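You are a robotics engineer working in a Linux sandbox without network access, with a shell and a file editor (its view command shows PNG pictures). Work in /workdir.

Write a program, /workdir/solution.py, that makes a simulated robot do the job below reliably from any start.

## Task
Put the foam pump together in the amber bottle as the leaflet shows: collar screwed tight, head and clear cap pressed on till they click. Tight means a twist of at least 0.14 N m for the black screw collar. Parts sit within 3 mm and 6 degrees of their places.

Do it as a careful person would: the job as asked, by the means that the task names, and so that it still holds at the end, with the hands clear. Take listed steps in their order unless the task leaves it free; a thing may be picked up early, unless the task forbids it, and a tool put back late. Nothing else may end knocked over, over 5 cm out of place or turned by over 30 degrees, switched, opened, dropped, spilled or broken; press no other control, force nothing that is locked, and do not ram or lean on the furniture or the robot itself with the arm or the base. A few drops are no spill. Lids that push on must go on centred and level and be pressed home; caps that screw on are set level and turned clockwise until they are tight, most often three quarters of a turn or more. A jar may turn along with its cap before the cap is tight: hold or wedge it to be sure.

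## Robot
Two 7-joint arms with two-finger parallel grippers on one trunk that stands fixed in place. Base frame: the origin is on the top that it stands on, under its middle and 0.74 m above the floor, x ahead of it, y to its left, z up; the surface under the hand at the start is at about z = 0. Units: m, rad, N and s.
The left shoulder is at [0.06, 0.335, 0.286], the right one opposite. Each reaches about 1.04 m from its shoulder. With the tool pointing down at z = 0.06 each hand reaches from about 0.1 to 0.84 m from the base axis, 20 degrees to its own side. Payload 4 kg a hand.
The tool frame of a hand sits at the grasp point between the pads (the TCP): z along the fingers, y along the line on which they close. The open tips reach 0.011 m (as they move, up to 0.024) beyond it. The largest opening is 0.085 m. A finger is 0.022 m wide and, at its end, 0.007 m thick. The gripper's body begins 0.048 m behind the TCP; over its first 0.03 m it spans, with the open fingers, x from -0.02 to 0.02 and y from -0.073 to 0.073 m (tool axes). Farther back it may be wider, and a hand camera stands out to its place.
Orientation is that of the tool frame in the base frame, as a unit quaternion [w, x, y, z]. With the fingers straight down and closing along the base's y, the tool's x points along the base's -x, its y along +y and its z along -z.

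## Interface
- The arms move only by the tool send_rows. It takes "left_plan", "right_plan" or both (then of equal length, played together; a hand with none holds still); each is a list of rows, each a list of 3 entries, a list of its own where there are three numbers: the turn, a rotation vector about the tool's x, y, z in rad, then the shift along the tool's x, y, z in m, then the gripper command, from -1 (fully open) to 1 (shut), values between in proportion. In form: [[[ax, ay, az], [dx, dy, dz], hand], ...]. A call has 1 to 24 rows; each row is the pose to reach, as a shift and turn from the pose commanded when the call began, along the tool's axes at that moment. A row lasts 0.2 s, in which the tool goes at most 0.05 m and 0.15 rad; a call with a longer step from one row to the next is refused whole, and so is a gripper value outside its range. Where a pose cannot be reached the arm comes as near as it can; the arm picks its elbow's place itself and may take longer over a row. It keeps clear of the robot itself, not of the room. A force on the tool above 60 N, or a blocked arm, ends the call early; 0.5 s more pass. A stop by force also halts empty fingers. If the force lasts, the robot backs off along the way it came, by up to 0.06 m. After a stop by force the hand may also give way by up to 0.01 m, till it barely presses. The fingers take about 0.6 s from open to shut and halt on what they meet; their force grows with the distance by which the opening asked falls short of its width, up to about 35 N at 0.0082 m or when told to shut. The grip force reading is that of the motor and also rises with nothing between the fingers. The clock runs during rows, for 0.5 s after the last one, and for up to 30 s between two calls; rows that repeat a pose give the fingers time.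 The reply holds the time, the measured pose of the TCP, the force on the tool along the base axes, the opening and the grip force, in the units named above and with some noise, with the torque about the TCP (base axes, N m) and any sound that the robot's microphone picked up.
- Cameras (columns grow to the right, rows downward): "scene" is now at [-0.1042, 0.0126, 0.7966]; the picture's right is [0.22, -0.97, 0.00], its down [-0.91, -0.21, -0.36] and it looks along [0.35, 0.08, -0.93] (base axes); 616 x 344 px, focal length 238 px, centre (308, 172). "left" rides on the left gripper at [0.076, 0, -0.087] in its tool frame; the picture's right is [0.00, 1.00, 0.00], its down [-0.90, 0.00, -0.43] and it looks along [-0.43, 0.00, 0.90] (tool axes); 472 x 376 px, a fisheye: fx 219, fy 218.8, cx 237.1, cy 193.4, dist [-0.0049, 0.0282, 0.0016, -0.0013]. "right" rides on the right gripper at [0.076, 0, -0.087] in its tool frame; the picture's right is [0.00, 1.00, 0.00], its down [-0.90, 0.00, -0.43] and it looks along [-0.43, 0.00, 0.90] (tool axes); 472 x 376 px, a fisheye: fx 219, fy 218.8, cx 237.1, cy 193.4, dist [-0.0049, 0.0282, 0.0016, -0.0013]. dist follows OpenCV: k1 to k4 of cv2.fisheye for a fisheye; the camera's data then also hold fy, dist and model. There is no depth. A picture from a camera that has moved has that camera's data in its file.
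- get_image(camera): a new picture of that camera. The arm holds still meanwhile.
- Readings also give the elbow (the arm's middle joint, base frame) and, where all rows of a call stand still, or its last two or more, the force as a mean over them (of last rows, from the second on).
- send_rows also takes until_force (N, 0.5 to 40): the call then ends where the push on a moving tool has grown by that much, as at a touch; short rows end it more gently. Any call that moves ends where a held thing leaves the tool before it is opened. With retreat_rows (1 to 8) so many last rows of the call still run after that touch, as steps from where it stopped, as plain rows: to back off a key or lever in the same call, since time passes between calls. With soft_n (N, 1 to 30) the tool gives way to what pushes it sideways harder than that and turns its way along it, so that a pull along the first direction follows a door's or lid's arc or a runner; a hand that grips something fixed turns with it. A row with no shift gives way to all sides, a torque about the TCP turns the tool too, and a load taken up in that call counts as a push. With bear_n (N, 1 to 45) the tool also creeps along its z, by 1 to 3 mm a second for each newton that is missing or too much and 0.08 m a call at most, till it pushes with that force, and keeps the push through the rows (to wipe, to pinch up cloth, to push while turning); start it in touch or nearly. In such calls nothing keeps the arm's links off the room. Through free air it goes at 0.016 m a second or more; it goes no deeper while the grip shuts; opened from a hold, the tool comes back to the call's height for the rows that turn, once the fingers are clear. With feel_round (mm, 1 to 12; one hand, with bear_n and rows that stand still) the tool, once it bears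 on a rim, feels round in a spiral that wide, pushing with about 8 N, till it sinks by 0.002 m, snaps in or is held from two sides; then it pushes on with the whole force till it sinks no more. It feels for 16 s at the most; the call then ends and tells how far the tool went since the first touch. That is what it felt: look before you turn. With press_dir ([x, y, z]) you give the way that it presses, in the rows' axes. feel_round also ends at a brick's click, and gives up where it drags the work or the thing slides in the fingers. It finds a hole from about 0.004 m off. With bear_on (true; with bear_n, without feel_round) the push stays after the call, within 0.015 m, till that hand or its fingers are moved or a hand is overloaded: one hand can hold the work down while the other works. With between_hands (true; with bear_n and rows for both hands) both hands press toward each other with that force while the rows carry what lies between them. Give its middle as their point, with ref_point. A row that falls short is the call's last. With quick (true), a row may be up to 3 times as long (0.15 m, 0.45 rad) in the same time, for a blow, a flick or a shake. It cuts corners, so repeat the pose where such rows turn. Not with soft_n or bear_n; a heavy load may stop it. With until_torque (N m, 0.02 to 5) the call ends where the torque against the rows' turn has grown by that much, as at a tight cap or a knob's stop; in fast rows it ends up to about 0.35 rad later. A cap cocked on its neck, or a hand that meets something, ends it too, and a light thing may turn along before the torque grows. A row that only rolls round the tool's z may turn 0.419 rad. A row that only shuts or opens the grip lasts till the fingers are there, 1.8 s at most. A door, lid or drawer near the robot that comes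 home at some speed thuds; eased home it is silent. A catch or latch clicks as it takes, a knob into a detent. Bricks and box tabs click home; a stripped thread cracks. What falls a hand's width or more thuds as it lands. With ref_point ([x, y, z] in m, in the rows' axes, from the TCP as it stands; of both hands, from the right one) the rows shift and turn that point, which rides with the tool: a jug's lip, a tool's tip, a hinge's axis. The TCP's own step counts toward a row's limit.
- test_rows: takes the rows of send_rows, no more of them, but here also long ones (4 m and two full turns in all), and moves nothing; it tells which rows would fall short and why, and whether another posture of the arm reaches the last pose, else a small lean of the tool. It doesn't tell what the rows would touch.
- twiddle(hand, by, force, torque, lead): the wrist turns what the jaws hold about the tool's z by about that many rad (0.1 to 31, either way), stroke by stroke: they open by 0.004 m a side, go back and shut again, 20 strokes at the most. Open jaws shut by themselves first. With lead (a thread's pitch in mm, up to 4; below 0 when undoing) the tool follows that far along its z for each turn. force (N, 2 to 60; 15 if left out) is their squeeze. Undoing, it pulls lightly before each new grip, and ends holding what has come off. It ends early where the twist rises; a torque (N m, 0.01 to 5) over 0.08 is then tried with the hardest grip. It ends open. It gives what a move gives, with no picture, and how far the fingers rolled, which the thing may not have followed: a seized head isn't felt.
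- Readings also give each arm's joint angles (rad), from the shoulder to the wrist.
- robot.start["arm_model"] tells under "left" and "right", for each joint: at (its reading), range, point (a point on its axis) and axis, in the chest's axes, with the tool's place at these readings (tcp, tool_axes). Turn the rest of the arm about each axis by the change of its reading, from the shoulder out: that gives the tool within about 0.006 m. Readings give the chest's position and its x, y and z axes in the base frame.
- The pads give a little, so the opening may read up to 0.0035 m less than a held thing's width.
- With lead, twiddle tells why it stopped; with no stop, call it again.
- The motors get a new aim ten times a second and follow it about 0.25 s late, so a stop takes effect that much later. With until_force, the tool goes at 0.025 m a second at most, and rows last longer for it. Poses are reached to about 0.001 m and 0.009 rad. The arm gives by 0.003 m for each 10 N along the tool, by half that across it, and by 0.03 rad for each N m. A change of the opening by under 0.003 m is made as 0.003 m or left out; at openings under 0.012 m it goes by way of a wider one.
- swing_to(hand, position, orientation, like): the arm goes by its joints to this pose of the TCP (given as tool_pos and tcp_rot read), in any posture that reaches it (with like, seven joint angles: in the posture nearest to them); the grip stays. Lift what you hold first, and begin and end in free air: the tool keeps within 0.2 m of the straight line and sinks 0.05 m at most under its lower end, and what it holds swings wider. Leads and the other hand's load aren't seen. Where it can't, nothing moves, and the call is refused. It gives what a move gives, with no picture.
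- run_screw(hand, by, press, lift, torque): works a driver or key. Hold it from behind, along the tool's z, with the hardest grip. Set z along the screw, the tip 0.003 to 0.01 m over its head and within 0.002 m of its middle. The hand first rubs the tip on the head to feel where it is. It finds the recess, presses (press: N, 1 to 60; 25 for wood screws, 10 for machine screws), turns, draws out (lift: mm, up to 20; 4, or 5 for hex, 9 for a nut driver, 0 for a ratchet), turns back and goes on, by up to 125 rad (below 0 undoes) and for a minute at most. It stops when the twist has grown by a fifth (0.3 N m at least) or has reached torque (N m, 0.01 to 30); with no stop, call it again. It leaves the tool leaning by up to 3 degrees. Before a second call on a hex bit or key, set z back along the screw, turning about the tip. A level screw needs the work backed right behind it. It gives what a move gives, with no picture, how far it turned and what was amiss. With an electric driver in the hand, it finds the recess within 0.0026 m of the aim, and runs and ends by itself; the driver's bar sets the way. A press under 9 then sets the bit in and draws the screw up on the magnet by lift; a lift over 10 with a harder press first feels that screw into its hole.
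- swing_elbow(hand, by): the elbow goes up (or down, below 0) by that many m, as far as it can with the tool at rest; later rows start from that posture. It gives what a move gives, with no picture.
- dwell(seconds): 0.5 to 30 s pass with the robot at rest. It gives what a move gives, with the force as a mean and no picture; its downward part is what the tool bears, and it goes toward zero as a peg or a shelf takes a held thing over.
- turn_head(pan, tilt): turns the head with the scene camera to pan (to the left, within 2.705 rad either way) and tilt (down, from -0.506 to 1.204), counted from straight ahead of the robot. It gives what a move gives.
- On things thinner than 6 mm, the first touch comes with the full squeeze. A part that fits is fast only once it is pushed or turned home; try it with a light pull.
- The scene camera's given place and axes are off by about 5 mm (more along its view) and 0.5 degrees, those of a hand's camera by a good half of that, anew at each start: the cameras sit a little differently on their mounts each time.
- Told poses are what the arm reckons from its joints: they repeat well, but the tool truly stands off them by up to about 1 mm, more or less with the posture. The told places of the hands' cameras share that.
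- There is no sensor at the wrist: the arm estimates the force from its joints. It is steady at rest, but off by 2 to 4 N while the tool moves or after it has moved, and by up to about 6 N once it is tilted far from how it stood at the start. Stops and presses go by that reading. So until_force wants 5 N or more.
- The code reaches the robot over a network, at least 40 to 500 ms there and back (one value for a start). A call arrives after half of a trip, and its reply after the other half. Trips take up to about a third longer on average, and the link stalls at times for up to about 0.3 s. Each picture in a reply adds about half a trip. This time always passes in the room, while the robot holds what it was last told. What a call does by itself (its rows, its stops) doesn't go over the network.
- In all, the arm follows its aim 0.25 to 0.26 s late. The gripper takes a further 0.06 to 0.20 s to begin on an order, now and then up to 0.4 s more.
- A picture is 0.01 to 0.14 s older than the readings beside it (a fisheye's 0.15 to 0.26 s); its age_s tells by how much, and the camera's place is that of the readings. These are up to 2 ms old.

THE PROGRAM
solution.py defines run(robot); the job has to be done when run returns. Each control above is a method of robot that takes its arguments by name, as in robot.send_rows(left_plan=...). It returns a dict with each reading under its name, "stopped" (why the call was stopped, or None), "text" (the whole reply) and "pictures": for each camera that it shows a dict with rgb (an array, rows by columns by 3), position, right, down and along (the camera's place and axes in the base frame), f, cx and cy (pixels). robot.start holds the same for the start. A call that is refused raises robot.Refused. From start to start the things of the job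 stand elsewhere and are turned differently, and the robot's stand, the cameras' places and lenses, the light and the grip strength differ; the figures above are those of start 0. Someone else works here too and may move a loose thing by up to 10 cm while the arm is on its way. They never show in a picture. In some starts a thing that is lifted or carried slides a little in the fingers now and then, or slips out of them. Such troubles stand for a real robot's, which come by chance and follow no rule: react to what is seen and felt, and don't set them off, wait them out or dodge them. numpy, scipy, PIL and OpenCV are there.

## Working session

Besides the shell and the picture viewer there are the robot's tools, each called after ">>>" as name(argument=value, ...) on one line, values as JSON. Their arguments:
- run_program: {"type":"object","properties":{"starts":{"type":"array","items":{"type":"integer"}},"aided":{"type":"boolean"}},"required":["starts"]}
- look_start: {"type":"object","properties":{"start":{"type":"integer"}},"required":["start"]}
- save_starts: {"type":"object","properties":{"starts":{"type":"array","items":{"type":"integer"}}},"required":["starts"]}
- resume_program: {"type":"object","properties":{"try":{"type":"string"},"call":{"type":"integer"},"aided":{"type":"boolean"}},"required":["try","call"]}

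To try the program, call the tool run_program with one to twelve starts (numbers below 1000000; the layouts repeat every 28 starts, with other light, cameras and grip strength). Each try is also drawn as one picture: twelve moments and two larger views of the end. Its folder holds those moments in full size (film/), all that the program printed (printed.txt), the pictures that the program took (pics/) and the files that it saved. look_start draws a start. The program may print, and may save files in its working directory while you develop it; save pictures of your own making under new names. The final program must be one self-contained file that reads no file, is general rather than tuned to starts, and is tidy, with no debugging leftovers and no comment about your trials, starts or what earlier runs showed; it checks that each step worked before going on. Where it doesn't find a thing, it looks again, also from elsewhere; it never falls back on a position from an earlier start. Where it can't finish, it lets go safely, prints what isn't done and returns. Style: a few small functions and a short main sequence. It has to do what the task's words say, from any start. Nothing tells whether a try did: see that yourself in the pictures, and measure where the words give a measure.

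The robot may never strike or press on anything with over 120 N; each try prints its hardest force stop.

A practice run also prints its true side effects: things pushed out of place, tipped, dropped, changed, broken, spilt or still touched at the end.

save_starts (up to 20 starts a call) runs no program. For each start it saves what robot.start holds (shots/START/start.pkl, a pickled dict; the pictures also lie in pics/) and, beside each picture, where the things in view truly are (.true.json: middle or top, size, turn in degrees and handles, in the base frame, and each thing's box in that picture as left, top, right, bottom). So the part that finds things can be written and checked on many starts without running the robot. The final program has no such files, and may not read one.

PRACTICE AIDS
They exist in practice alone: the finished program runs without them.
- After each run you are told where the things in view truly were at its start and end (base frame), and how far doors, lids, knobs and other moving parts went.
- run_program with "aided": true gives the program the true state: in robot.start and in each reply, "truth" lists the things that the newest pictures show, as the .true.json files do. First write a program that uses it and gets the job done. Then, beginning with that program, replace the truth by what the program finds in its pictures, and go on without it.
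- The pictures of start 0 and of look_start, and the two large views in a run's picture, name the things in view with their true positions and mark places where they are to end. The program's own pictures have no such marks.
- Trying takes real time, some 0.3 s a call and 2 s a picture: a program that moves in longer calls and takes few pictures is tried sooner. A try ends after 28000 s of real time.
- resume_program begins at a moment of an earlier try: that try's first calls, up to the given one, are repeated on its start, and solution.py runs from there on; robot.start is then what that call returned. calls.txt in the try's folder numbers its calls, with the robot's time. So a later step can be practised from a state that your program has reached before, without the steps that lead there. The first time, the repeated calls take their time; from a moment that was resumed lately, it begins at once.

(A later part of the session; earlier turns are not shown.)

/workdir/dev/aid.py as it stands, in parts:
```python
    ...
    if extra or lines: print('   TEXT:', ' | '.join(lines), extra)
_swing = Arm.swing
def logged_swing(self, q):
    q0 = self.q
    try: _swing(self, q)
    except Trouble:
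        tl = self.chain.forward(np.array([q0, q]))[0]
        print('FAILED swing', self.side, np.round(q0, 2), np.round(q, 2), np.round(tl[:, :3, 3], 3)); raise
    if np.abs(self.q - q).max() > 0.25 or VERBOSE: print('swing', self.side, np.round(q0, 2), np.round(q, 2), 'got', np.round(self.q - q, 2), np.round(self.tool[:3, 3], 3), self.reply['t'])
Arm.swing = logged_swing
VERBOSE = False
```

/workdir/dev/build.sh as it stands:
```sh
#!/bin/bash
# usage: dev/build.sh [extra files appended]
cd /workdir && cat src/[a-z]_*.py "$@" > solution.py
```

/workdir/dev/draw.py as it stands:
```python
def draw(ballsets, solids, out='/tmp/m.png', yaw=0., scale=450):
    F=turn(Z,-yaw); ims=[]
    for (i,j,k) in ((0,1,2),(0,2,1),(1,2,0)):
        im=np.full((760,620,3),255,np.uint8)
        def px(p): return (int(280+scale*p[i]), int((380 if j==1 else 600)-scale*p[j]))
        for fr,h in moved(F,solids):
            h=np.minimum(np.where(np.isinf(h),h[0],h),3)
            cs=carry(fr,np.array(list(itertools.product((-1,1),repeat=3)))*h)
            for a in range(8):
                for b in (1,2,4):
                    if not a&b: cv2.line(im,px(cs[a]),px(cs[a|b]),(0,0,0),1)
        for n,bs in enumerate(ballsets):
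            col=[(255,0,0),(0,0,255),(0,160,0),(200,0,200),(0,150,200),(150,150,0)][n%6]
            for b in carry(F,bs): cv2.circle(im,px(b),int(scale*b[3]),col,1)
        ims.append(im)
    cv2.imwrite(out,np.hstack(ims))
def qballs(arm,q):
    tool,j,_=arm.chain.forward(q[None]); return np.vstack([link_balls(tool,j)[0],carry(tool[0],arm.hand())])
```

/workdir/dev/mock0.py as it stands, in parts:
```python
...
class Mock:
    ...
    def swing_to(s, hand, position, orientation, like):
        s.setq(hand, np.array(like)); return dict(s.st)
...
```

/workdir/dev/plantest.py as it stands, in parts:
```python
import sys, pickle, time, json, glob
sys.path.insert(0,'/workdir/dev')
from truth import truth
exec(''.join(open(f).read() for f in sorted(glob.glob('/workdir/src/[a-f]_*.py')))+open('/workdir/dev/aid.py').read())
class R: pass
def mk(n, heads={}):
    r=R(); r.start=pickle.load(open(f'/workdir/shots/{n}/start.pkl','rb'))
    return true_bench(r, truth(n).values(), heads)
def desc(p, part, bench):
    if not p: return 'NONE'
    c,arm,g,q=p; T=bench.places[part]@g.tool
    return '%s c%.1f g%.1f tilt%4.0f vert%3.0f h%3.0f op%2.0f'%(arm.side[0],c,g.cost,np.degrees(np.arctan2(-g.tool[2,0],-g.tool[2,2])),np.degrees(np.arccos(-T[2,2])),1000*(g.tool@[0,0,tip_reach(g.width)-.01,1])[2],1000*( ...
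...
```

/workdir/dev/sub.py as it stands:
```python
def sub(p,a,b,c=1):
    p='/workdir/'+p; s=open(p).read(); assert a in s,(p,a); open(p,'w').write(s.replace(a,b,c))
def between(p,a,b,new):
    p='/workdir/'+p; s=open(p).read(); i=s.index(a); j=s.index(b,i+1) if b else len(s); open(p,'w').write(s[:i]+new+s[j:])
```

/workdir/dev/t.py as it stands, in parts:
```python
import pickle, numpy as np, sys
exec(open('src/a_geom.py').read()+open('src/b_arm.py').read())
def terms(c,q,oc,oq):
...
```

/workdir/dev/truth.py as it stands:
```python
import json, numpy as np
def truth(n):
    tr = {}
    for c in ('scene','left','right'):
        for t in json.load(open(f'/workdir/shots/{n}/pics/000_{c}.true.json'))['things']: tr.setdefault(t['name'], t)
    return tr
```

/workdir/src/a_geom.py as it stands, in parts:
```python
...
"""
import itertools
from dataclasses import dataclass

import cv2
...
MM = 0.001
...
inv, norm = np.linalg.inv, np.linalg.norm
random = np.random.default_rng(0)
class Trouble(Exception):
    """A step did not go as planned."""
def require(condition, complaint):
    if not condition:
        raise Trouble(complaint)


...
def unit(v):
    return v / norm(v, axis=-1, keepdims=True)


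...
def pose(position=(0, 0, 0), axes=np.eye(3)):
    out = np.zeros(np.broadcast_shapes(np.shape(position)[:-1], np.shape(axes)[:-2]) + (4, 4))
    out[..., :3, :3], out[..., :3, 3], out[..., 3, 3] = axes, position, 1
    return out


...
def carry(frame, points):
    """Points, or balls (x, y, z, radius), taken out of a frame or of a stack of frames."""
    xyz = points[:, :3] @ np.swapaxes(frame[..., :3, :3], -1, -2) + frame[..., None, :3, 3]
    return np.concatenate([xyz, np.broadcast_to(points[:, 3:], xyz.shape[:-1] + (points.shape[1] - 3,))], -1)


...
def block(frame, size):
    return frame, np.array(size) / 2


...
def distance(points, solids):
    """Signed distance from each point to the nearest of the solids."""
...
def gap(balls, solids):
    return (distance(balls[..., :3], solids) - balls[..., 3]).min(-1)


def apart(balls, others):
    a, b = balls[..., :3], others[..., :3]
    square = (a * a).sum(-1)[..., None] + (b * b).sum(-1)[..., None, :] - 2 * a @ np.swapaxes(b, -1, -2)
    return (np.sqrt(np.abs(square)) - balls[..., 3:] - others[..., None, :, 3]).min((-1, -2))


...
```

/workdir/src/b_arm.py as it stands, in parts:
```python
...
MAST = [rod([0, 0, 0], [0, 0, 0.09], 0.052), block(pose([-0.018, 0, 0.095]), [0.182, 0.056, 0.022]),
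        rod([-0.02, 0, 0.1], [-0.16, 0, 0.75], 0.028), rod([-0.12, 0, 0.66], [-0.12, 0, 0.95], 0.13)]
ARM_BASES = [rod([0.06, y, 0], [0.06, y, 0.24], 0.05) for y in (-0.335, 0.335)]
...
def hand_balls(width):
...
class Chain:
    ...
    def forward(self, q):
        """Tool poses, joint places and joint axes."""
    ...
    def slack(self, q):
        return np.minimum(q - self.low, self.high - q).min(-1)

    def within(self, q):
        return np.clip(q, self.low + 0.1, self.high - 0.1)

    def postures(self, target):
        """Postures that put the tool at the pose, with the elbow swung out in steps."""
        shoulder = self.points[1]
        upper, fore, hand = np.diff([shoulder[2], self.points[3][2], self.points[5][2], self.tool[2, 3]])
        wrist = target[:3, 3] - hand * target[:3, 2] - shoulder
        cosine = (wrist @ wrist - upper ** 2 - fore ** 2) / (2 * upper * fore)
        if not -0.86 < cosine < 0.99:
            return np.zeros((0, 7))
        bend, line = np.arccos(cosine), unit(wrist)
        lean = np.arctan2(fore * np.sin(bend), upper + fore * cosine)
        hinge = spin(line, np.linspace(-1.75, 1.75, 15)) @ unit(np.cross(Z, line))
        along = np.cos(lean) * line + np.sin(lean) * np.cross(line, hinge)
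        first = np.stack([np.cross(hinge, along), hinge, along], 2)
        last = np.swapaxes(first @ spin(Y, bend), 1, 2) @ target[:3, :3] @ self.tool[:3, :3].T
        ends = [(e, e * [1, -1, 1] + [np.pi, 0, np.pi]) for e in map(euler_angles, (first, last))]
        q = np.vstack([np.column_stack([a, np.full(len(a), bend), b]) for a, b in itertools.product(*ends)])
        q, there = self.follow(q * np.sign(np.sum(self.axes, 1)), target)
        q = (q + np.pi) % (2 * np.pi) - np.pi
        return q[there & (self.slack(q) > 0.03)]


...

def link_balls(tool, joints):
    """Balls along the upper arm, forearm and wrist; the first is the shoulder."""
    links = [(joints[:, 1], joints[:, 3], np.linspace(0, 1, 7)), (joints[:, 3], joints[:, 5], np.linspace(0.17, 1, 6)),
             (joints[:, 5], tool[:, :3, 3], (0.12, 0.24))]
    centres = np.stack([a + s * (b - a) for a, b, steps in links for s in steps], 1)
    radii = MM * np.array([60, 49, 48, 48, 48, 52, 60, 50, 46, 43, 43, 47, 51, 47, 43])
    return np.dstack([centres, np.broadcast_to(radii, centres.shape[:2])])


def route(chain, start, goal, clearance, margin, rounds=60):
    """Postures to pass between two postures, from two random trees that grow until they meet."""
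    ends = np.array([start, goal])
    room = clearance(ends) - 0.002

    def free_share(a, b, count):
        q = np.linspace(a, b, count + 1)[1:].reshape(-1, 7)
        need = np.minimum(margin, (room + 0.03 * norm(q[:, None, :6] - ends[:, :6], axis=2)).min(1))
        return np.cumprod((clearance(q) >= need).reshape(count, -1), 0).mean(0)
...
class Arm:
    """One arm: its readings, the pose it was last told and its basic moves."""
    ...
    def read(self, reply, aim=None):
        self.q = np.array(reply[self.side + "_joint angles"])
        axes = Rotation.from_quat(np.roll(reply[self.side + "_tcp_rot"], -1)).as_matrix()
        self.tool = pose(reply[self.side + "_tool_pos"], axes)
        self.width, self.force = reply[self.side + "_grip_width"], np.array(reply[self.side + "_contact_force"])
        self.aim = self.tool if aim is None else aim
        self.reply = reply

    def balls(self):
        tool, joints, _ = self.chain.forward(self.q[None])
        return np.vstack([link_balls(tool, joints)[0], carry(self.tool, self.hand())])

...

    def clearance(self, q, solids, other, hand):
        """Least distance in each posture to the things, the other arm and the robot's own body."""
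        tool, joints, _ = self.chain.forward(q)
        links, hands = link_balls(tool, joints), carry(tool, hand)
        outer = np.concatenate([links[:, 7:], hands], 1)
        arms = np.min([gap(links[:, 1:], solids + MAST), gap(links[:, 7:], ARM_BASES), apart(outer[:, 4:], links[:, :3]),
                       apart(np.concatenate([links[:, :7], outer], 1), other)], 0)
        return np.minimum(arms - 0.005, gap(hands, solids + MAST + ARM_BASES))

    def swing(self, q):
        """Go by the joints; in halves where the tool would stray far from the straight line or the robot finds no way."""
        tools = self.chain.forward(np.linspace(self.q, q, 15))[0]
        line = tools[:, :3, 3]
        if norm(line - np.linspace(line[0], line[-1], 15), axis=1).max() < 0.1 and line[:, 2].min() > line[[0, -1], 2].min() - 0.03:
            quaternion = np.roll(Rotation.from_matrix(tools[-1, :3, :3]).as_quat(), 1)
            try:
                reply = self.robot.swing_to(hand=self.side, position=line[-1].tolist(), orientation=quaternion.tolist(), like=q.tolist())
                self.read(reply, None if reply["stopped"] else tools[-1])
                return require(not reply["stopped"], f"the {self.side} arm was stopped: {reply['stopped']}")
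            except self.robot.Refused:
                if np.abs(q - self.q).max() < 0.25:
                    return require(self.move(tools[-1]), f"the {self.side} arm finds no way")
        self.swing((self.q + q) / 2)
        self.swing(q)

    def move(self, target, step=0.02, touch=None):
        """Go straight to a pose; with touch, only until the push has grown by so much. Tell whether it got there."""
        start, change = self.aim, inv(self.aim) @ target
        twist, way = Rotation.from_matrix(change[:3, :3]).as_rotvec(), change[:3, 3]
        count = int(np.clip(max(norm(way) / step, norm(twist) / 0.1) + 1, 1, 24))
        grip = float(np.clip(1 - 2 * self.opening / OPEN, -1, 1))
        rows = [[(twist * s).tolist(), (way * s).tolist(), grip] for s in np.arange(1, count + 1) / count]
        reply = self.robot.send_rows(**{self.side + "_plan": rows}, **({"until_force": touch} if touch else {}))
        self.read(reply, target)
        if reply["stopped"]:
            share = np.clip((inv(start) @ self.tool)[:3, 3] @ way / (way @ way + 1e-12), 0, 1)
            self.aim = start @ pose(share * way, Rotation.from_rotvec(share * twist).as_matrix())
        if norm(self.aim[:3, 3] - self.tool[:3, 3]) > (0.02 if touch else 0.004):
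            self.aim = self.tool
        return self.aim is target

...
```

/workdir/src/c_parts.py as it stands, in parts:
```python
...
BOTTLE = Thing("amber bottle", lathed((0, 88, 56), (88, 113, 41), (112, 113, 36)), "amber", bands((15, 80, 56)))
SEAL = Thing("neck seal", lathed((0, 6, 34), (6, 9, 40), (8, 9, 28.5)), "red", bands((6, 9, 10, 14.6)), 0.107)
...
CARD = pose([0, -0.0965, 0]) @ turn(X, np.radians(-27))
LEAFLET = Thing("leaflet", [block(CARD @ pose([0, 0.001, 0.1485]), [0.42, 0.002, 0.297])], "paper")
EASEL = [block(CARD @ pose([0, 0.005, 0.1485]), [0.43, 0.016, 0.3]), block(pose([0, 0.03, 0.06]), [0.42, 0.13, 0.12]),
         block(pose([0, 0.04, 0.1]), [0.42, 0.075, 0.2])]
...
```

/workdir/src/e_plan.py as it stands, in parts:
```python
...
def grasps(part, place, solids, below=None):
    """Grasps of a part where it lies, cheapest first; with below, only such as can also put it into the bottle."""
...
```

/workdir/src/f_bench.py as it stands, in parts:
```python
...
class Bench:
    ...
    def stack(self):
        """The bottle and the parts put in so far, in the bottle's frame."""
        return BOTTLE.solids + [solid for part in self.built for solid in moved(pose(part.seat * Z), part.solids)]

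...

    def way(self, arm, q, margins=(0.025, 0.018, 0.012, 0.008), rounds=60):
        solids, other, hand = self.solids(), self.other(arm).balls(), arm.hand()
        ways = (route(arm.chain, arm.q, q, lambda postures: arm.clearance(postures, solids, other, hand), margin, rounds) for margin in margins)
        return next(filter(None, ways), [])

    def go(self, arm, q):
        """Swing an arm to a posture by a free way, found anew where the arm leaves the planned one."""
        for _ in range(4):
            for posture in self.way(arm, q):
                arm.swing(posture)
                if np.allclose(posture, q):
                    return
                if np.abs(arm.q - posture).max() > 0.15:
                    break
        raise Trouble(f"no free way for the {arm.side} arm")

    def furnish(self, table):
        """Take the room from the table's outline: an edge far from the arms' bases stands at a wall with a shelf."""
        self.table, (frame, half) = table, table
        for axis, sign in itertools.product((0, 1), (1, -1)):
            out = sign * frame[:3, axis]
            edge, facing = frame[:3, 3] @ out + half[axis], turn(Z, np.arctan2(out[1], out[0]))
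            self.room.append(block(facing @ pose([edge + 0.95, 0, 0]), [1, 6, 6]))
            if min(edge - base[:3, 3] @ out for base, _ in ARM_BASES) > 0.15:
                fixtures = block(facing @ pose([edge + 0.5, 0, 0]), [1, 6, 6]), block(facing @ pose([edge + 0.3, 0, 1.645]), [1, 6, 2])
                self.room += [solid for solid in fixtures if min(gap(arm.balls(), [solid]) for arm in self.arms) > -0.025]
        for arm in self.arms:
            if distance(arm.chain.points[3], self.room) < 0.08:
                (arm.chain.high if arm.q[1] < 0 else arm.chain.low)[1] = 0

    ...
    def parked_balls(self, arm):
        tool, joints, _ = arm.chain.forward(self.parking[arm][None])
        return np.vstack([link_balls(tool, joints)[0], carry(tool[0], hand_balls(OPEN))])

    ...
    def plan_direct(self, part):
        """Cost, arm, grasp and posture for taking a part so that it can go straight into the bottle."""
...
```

```bash
cd /workdir && cat > /tmp/e.py <<'EOF'
import sys; sys.path.insert(0,'/workdir/dev')
from sub import *
between('src/b_arm.py','    def clearance(self','    def move(self','''    def clearance(self, q, solids, other, hand):
        """Least distance in each posture to the things and to the robot itself; a sagging elbow counts as lack of room."""
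        tool, joints, _ = self.chain.forward(q)
        links, hands = link_balls(tool, joints), carry(tool, hand)
        outer = np.concatenate([links[:, 7:], hands], 1)
        line = unit(joints[:, 5] - joints[:, 1])
        upright = (unit(np.cross(line, joints[:, 3] - joints[:, 1])) * unit(np.cross(line, Z))).sum(1)
        robot = [gap(links[:, 1:], MAST), gap(outer, ARM_BASES), apart(outer[:, 4:], links[:, :3]) - 0.02,
                 apart(np.concatenate([links[:, :7], outer], 1), other) - 0.005]
        return np.min([np.min(robot, 0) - 0.012, gap(links[:, 1:], solids) - 0.005, gap(hands, solids + MAST),
                       0.3 * (upright - 0.15), 0.7 - tool[:, 2, 3]], 0)

    def swing(self, q, halvings=3):
        """Go by the joints, in halves where the tool would stray far from the straight line; tell whether that worked."""
        tools = self.chain.forward(np.linspace(self.q, q, 15))[0]
        line = tools[:, :3, 3]
        if norm(line - np.linspace(line[0], line[-1], 15), axis=1).max() < 0.1 and line[:, 2].min() > line[[0, -1], 2].min() - 0.03:
            quaternion = np.roll(Rotation.from_matrix(tools[-1, :3, :3]).as_quat(), 1)
            with suppress(self.robot.Refused):
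                reply = self.robot.swing_to(hand=self.side, position=line[-1].tolist(), orientation=quaternion.tolist(), like=q.tolist())
                self.read(reply, None if reply["stopped"] else tools[-1])
                require(not reply["stopped"], f"the {self.side} arm was stopped: {reply['stopped']}")
                return np.abs(self.q - q).max() < 0.15
        return halvings > 0 and self.swing((self.q + q) / 2, halvings - 1) and self.swing(q, halvings - 1)

''')
sub('src/a_geom.py','import itertools\n','import itertools\nfrom contextlib import suppress\n')
sub('src/b_arm.py','self.low + 0.1, self.high - 0.1','self.low + 0.2, self.high - 0.2')
sub('src/b_arm.py','np.linspace(-1.75, 1.75, 15)','np.linspace(-1.35, 1.35, 13)')
sub('src/b_arm.py','self.slack(q) > 0.03','self.slack(q) > 0.12')
between('src/f_bench.py','    def go(self','    def furnish','''    def go(self, arm, q):
        """Swing an arm to a posture by a free way, found anew where the arm leaves the planned one."""
        target = arm.chain.forward(q[None])[0][0]
        for attempt in range(4):
            if attempt:
                side = arm.chain.within(arm.q + 0.25 * random.standard_normal((40, 7)))
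                all(map(arm.swing, self.way(arm, side[self.clearance(arm)(side).argmax()], rounds=10)))
            all(map(arm.swing, self.way(arm, q)))
            if np.abs(arm.tool - target).max() < 0.02:
                return
        raise Trouble(f"no free way for the {arm.side} arm")

''')
between('src/f_bench.py','    def way(self','    def go(self','''    def clearance(self, arm):
        solids, other, hand = self.solids(), self.other(arm).balls(), arm.hand()
        return lambda q: arm.clearance(q, solids, other, hand)

    def way(self, arm, q, margins=(0.025, 0.018, 0.012, 0.008), rounds=60):
        return next(filter(None, (route(arm.chain, arm.q, q, self.clearance(arm), margin, rounds) for margin in margins)), [])

''')
between('dev/aid.py','_swing = Arm.swing',None,'''_swing = Arm.swing
def logged_swing(self, q, halvings=3):
    q0 = self.q
    try: ok = _swing(self, q, halvings)
    except Trouble:
        tl = self.chain.forward(np.array([q0, q]))[0]
        print('STOPPED swing', self.side, np.round(q0, 2), np.round(q, 2), np.round(tl[:, :3, 3], 3)); raise
    if halvings == 3 and (not ok or VERBOSE): print('swing', ok, self.side, np.round(q0, 2).tolist(), np.round(q, 2).tolist(), 'got', np.round(self.q, 2).tolist(), np.round(self.tool[:3, 3], 3), self.reply['t'])
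    return ok
Arm.swing = logged_swing
VERBOSE = False
''')
EOF
python3 /tmp/e.py && time python3 dev/plantest.py 0 4 5 24
```

```text
start 0 [(array([0.12, 0.57, 0.26]), array([0.015])), (array([ 0.43, -0.38,  0.39]), array([0.004]))] 0.4
  park left 2 0.0
  park right 2 0.1
  neck seal            r c3.9 g2.9 tilt  -0 vert  0 h 16 op 5 0.4
  pump barrel          r c1.9 g1.5 tilt  45 vert 31 h112 op 9 1.0
  pump spring          r c1.7 g0.8 tilt  -0 vert  0 h 48 op 9 1.3
  teal piston          r c0.5 g0.1 tilt  -0 vert  0 h 34 op 9 0.2
  black screw collar   r c0.7 g0.1 tilt  -0 vert  0 h 22 op 9 0.6
  yellow gauze insert  l c2.1 g1.0 tilt  -0 vert  0 h 22 op 9 0.6
  white pump head      NONE | stand NONE | lie l c4.9 g3.0 tilt-150 vert 30 h  0 op 6 6.2
  clear dust cap       l c1.3 g0.1 tilt  -0 vert  0 h 22 op 9 0.2
start 4 [(array([0.24, 0.29, 0.33]), array([-0.008])), (array([-0.04, -0.58,  0.42]), array([0.084]))] 0.3
  park left 1 0.0
  park right 1 0.0
  neck seal            NONE | stand NONE | lie NONE 0.5
  pump barrel          r c2.0 g1.4 tilt  75 vert  6 h112 op 9 1.3
  pump spring          l c3.3 g1.0 tilt -15 vert 15 h 48 op 9 1.2
  teal piston          r c2.4 g0.2 tilt -15 vert 15 h 36 op 9 0.9
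  black screw collar   l c2.0 g0.2 tilt -15 vert 15 h 22 op 9 0.6
  yellow gauze insert  r c3.4 g1.0 tilt  -0 vert  0 h 22 op 9 0.8
  white pump head      NONE | stand NONE | lie r c3.7 g1.5 tilt 120 vert 60 h 14 op 9 10.5
  clear dust cap       r c2.4 g0.2 tilt -15 vert 15 h 22 op 9 1.0
start 5 [(array([0.23, 0.33, 0.33]), array([-0.001])), (array([ 0.09, -0.71,  0.44]), array([0.064]))] 0.4
  park left 1 0.0
  park right 1 0.0
  neck seal            l c4.2 g2.9 tilt  -0 vert  0 h 16 op 5 0.2
  pump barrel          r c2.9 g1.2 tilt -15 vert 15 h110 op 9 1.4
  pump spring          l c1.9 g1.0 tilt -15 vert 15 h 48 op 9 1.2
  teal piston          r c3.1 g2.5 tilt  60 vert 36 h 38 op 9 0.8
  black screw collar   l c0.8 g0.4 tilt  15 vert  7 h 24 op 9 0.4
  yellow gauze insert  r c3.8 g1.0 tilt  -0 vert  0 h 22 op 9 0.8
  white pump head      l c3.3 g2.8 tilt  75 vert 21 h 20 op 4 0.8
  clear dust cap       l c1.3 g0.2 tilt -15 vert 15 h 22 op 9 0.9
start 24 [(array([0.41, 0.43, 0.26]), array([0.031])), (array([ 0.21, -0.51,  0.29]), array([0.06]))] 0.4
  park left 3 0.0
  park right 1 0.0
  neck seal            r c3.9 g2.9 tilt  -0 vert  0 h 16 op 5 0.2
  pump barrel          l c2.1 g1.0 tilt  -0 vert  0 h110 op 9 0.7
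  pump spring          r c1.7 g0.8 tilt  -0 vert  0 h 48 op 9 1.0
  teal piston          r c0.6 g0.1 tilt  -0 vert  0 h 34 op 9 0.2
  black screw collar   r c0.7 g0.1 tilt  -0 vert  0 h 22 op 9 0.2
  yellow gauze insert  l c1.7 g1.0 tilt  -0 vert  0 h 22 op 9 0.7
  white pump head      l c4.2 g2.7 tilt  30 vert 60 h 16 op 9 0.7
  clear dust cap       l c1.1 g0.1 tilt  -0 vert  0 h 22 op 9 0.3
real	0m39.925s
user	0m39.522s
sys	0m0.572s
```

```bash
cd /workdir && cat > dev/t.py <<'EOF'
import sys; sys.path.insert(0,'/workdir/dev')
exec(open('/workdir/dev/plantest.py').read().split("if __name__")[0])
np.set_printoptions(precision=3,suppress=True,linewidth=160)
def terms(self,q,solids,other,hand):
    tool, joints, _ = self.chain.forward(q)
    links, hands = link_balls(tool, joints), carry(tool, hand)
    outer = np.concatenate([links[:, 7:], hands], 1)
    line = unit(joints[:, 5] - joints[:, 1])
    upright = (unit(np.cross(line, joints[:, 3] - joints[:, 1])) * unit(np.cross(line, Z))).sum(1)
    return np.array([gap(links[:, 1:], MAST), gap(outer, ARM_BASES), apart(outer[:, 4:], links[:, :3]),apart(np.concatenate([links[:, :7], outer], 1), other),gap(links[:, 1:], solids),gap(hands, solids + MAST),upright,self.chain.slack(q)]).T
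for n in (4,):
    b=mk(n); print(b.places[SEAL][:3,3], b.places[BOTTLE][:3,3])
    for a in b.arms: a.q=b.parking[a]; a.tool=a.chain.forward(a.q[None])[0][0]; print(a.q)
    for g in grasps(SEAL,b.places[SEAL],b.solids(SEAL),b.stack()):
        T=b.places[SEAL]@g.tool
        for a in b.arms:
            q=a.chain.postures(T)
            if len(q):
                h=hand_balls(0.05); t=terms(a,q,b.solids(SEAL),b.parked_balls(b.other(a)),h[h[:,3]>.02]); c=a.clearance(q,b.solids(SEAL),b.parked_balls(b.other(a)),h[h[:,3]>.02]); i=c.argmax()
                print(a.side,round(np.degrees(np.arctan2(T[1,0],T[0,0]))),round(c[i],3),t[i],q[i])
EOF
python3 dev/t.py
```

```text
[ 0.196 -0.348  0.021] [ 0.176 -0.236  0.   ]
[-2.025 -0.582 -2.133  1.925  0.07   1.653 -2.761]
[ 0.15  -0.919  1.7    2.006 -0.539  1.059 -2.471]
left 136 -0.001 [0.149 0.011 0.411 0.029 0.006 0.031 0.978 0.156] [-1.897 -1.157  2.899  0.742  0.233  1.261  2.494]
left 151 -0.009 [0.149 0.003 0.409 0.022 0.007 0.046 0.978 0.147] [-1.895 -1.149  2.898  0.763 -2.907 -1.25  -0.917]
left -119 -0.004 [0.052 0.008 0.412 0.019 0.001 0.045 0.776 0.596] [-1.581 -1.212 -2.42   0.723  2.458 -1.367 -2.163]
left -104 0.0 [0.139 0.025 0.413 0.018 0.005 0.042 0.978 0.155] [-1.858 -1.164  2.899  0.726  0.233  1.27   0.365]
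left -89 -0.001 [0.137 0.028 0.416 0.018 0.004 0.043 0.978 0.154] [-1.853 -1.177  2.901  0.696  0.231  1.286  0.105]
left -74 -0.002 [0.135 0.03  0.419 0.019 0.003 0.047 0.979 0.152] [-1.85  -1.19   2.902  0.664  0.23   1.304 -0.153]
left -59 -0.003 [0.133 0.028 0.421 0.021 0.002 0.054 0.979 0.151] [-1.847 -1.204  2.904  0.632  0.229  1.322 -0.409]
left -44 -0.004 [0.132 0.021 0.424 0.024 0.001 0.063 0.979 0.149] [-1.846 -1.218  2.905  0.6    0.228  1.339 -0.664]
left -29 -0.004 [0.132 0.017 0.426 0.028 0.001 0.067 0.979 0.148] [-1.847 -1.229  2.906  0.573  0.227  1.354 -0.918]
left -14 -0.005 [0.132 0.018 0.427 0.032 0.    0.061 0.979 0.147] [-1.849 -1.238  2.907  0.553  0.226  1.365 -1.173]
left 1 -0.005 [ 0.132  0.023  0.428  0.035 -0.     0.055  0.979  0.147] [-1.853 -1.243  2.907  0.541  0.226  1.371 -1.428]
left 16 -0.005 [ 0.134  0.032  0.428  0.039 -0.     0.051  0.979  0.147] [-1.858 -1.244  2.907  0.539  0.226  1.373 -1.684]
left 31 -0.005 [0.136 0.042 0.428 0.042 0.    0.048 0.979 0.147] [-1.865 -1.24   2.907  0.547  0.226  1.368 -1.942]
left 46 -0.004 [0.138 0.054 0.427 0.045 0.001 0.046 0.979 0.148] [-1.871 -1.233  2.906  0.565  0.227  1.358 -2.201]
left 61 -0.003 [0.14  0.057 0.425 0.046 0.002 0.047 0.979 0.149] [-1.878 -1.222  2.905  0.59   0.228  1.345 -2.462]
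left 76 -0.002 [0.142 0.057 0.422 0.047 0.003 0.039 0.979 0.15 ] [-1.885 -1.21   2.904  0.619  0.229  1.328 -2.725]
left 91 -0.002 [0.144 0.054 0.42  0.047 0.003 0.027 0.979 0.143] [-1.889 -1.196  2.903  0.65  -2.912 -1.311  0.152]
left 106 -0.001 [0.146 0.039 0.417 0.046 0.004 0.022 0.979 0.144] [-1.893 -1.182  2.901  0.683 -2.911 -1.293 -0.114]
left 121 0.0 [0.148 0.024 0.414 0.039 0.005 0.023 0.978 0.154] [-1.897 -1.169  2.9    0.715  0.232  1.276  2.762]
```

```bash
cd /workdir && cat >> dev/t.py <<'EOF'
a=b.arms[0]; q=np.array([[-1.871,-1.233,2.906,0.565,0.227,1.358,-2.201]])
L=link_balls(*a.chain.forward(q)[:2])[0]
for s in b.solids(SEAL):
    d=distance(L[:,:3],[s])-L[:,3]
    if d[1:].min()<0.04: print(s[0][:3,3],s[1],d.round(3))
print(b.places[LEAFLET])
exec(open('dev/draw.py').read()); draw([qballs(a,q[0]),b.parked_balls(b.arms[1])],b.solids()[6:]+MAST)
EOF
python3 dev/t.py | tail -12
```

```text
left 31 -0.005 [0.136 0.042 0.428 0.042 0.    0.048 0.979 0.147] [-1.865 -1.24   2.907  0.547  0.226  1.368 -1.942]
left 46 -0.004 [0.138 0.054 0.427 0.045 0.001 0.046 0.979 0.148] [-1.871 -1.233  2.906  0.565  0.227  1.358 -2.201]
left 61 -0.003 [0.14  0.057 0.425 0.046 0.002 0.047 0.979 0.149] [-1.878 -1.222  2.905  0.59   0.228  1.345 -2.462]
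left 76 -0.002 [0.142 0.057 0.422 0.047 0.003 0.039 0.979 0.15 ] [-1.885 -1.21   2.904  0.619  0.229  1.328 -2.725]
left 91 -0.002 [0.144 0.054 0.42  0.047 0.003 0.027 0.979 0.143] [-1.889 -1.196  2.903  0.65  -2.912 -1.311  0.152]
left 106 -0.001 [0.146 0.039 0.417 0.046 0.004 0.022 0.979 0.144] [-1.893 -1.182  2.901  0.683 -2.911 -1.293 -0.114]
left 121 0.0 [0.148 0.024 0.414 0.039 0.005 0.023 0.978 0.154] [-1.897 -1.169  2.9    0.715  0.232  1.276  2.762]
[0.189 0.054 0.13 ] [0.215 0.008 0.15 ] [0.024 0.001 0.018 0.054 0.094 0.132 0.167 0.197 0.223 0.25  0.275 0.297 0.323 0.31  0.298]
[[ 0.766  0.643  0.     0.205]
 [-0.643  0.766  0.     0.073]
 [ 0.     0.     1.     0.   ]
 [ 0.     0.     0.     1.   ]]
```

View /workdir/shots/4/pics/000_scene.png

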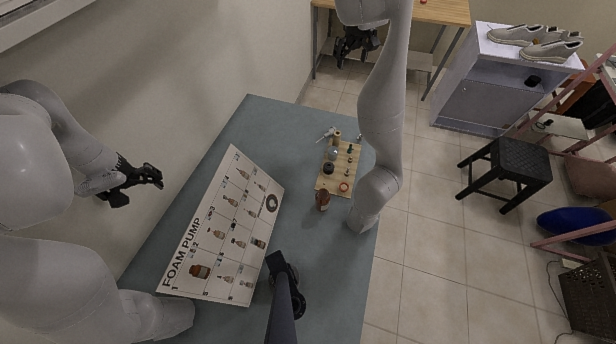

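```bash
cd /workdir && cat > /tmp/e.py <<'EOF'
import sys; sys.path.insert(0,'/workdir/dev')
from sub import *
between('src/b_arm.py','def link_balls','def route','''def link_balls(tool, joints):
    """Balls along the upper arm (the first ten, from the shoulder on), the forearm and the wrist."""
    links = [(joints[:, 1], joints[:, 3], np.linspace(0, 1, 10)), (joints[:, 3], joints[:, 5], np.linspace(0.14, 1, 7)),
             (joints[:, 5], tool[:, :3, 3], (0.12, 0.24))]
    centres = np.stack([a + s * (b - a) for a, b, steps in links for s in steps], 1)
    radii = MM * np.array([60, 52, 49, 48, 48, 48, 48, 50, 54, 60, 51, 47, 44, 43, 44, 48, 51, 47, 43])
    return np.dstack([centres, np.broadcast_to(radii, centres.shape[:2])])


''')
sub('src/b_arm.py','outer = np.concatenate([links[:, 7:], hands], 1)','outer = np.concatenate([links[:, 10:], hands], 1)')
sub('src/b_arm.py','apart(outer[:, 4:], links[:, :3]) - 0.02','apart(outer[:, 5:], links[:, :4]) - 0.02')
sub('src/b_arm.py','np.concatenate([links[:, :7], outer], 1)','np.concatenate([links, hands], 1)')
sub('src/b_arm.py','gap(links[:, 1:], MAST)','gap(links[:, 2:], MAST)')
sub('src/b_arm.py','gap(links[:, 1:], solids) - 0.005','gap(links[:, 2:], solids)')
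sub('src/c_parts.py','[block(CARD @ pose([0, 0.005, 0.1485]), [0.43, 0.016, 0.3]), block','LEAFLET.solids + [block')
EOF
python3 /tmp/e.py; cat > dev/t.py <<'EOF'
import sys; sys.path.insert(0,'/workdir/dev')
exec(open('/workdir/dev/plantest.py').read().split("if __name__")[0])
np.set_printoptions(precision=3,suppress=True,linewidth=160)
def terms(self,q,solids,other,hand):
    tool, joints, _ = self.chain.forward(q)
    links, hands = link_balls(tool, joints), carry(tool, hand)
    outer = np.concatenate([links[:, 10:], hands], 1)
    line = unit(joints[:, 5] - joints[:, 1])
    upright = (unit(np.cross(line, joints[:, 3] - joints[:, 1])) * unit(np.cross(line, Z))).sum(1)
    return np.array([gap(links[:, 1:], MAST), gap(outer, ARM_BASES), apart(outer[:, 4:], links[:, :3]),apart(np.concatenate([links, hands], 1), other),gap(links[:, 1:], solids),gap(hands, solids + MAST),upright,self.chain.slack(q)]).T
for n in (4,5,9,10,11,12,15):
    b=mk(n); print(n,b.places[SEAL][:3,3], b.places[BOTTLE][:3,3], b.places[LEAFLET][:2,3])
    for a in b.arms: a.q=b.parking[a]; a.tool=a.chain.forward(a.q[None])[0][0]
    out=[]
    for g in grasps(SEAL,b.places[SEAL],b.solids(SEAL),b.stack()):
        T=b.places[SEAL]@g.tool
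        for a in b.arms:
            q=a.chain.postures(T)
            if len(q):
                h=hand_balls(0.05); t=terms(a,q,b.solids(SEAL),b.parked_balls(b.other(a)),h[h[:,3]>.02]); c=a.clearance(q,b.solids(SEAL),b.parked_balls(b.other(a)),h[h[:,3]>.02]); i=c.argmax()
                out.append((c[i],a.side,round(np.degrees(np.arctan2(T[1,0],T[0,0]))),t[i],q[i]))
    print('  ',max(out,key=lambda o:o[0]))
    print('  ',desc(b.plan_direct(SEAL),SEAL,b))
EOF
python3 dev/t.py
```

```text
4 [ 0.196 -0.348  0.021] [ 0.176 -0.236  0.   ] [0.205 0.073]
   (np.float64(0.010529224478581435), 'left', 121, array([0.148, 0.024, 0.425, 0.039, 0.011, 0.023, 0.978, 0.154]), array([-1.897, -1.169,  2.9  ,  0.715,  0.232,  1.276,  2.762]))
   l c4.8 g2.9 tilt  -0 vert  0 h 16 op 5
5 [ 0.193 -0.337  0.021] [ 0.166 -0.217  0.   ] [0.299 0.044]
   (np.float64(0.032231068940276345), 'left', 86, array([0.149, 0.054, 0.423, 0.049, 0.078, 0.037, 0.978, 0.14 ]), array([-1.899, -1.16 ,  2.899,  0.736,  0.233,  1.264, -2.914]))
   l c3.9 g2.9 tilt  -0 vert  0 h 16 op 5
9 [ 0.205 -0.357  0.021] [ 0.159 -0.229  0.   ] [ 0.319 -0.018]
   (np.float64(0.04301007847656067), 'left', 81, array([0.152, 0.067, 0.441, 0.06 , 0.063, 0.05 , 0.909, 0.198]), array([-1.932, -1.268,  2.675,  0.531,  0.451,  1.395, -2.856]))
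   l c4.3 g2.9 tilt  -0 vert  0 h 16 op 5
10 [ 0.183 -0.351  0.021] [ 0.121 -0.206  0.   ] [ 0.312 -0.025]
   (np.float64(0.017234460288388334), 'left', 88, array([0.103, 0.044, 0.432, 0.034, 0.083, 0.045, 0.971, 0.151]), array([-1.742, -1.197, -2.903,  0.632, -0.229,  1.329, -2.791]))
   l c4.4 g2.9 tilt  -0 vert  0 h 16 op 5
11 [ 0.19  -0.364  0.021] [ 0.162 -0.202  0.   ] [0.308 0.025]
   (np.float64(0.03455975356978312), 'left', 77, array([0.131, 0.054, 0.444, 0.052, 0.037, 0.051, 0.98 , 0.145]), array([-1.856, -1.272,  2.91 ,  0.474,  0.224,  1.408, -2.736]))
   l c4.0 g2.9 tilt  -0 vert  0 h 16 op 5
12 [ 0.19  -0.35   0.021] [ 0.166 -0.204  0.   ] [0.267 0.049]
   (np.float64(0.027438561862766848), 'left', 80, array([0.105, 0.051, 0.434, 0.044, 0.031, 0.051, 0.971, 0.151]), array([-1.753, -1.206, -2.904,  0.61 , -0.228,  1.341, -2.645]))
   l c4.0 g2.9 tilt  -0 vert  0 h 16 op 5
15 [ 0.202 -0.335  0.021] [ 0.163 -0.221  0.   ] [ 0.333 -0.001]
   (np.float64(0.03842654369925046), 'left', 87, array([0.152, 0.063, 0.423, 0.055, 0.08 , 0.04 , 0.978, 0.136]), array([-1.912, -1.159,  2.899,  0.738,  0.233,  1.263, -2.919]))
   l c4.2 g2.9 tilt  -0 vert  0 h 16 op 5
```

```bash
cd /workdir && dev/build.sh dev/aid.py dev/exp12.py
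```

```text
(no output)
```

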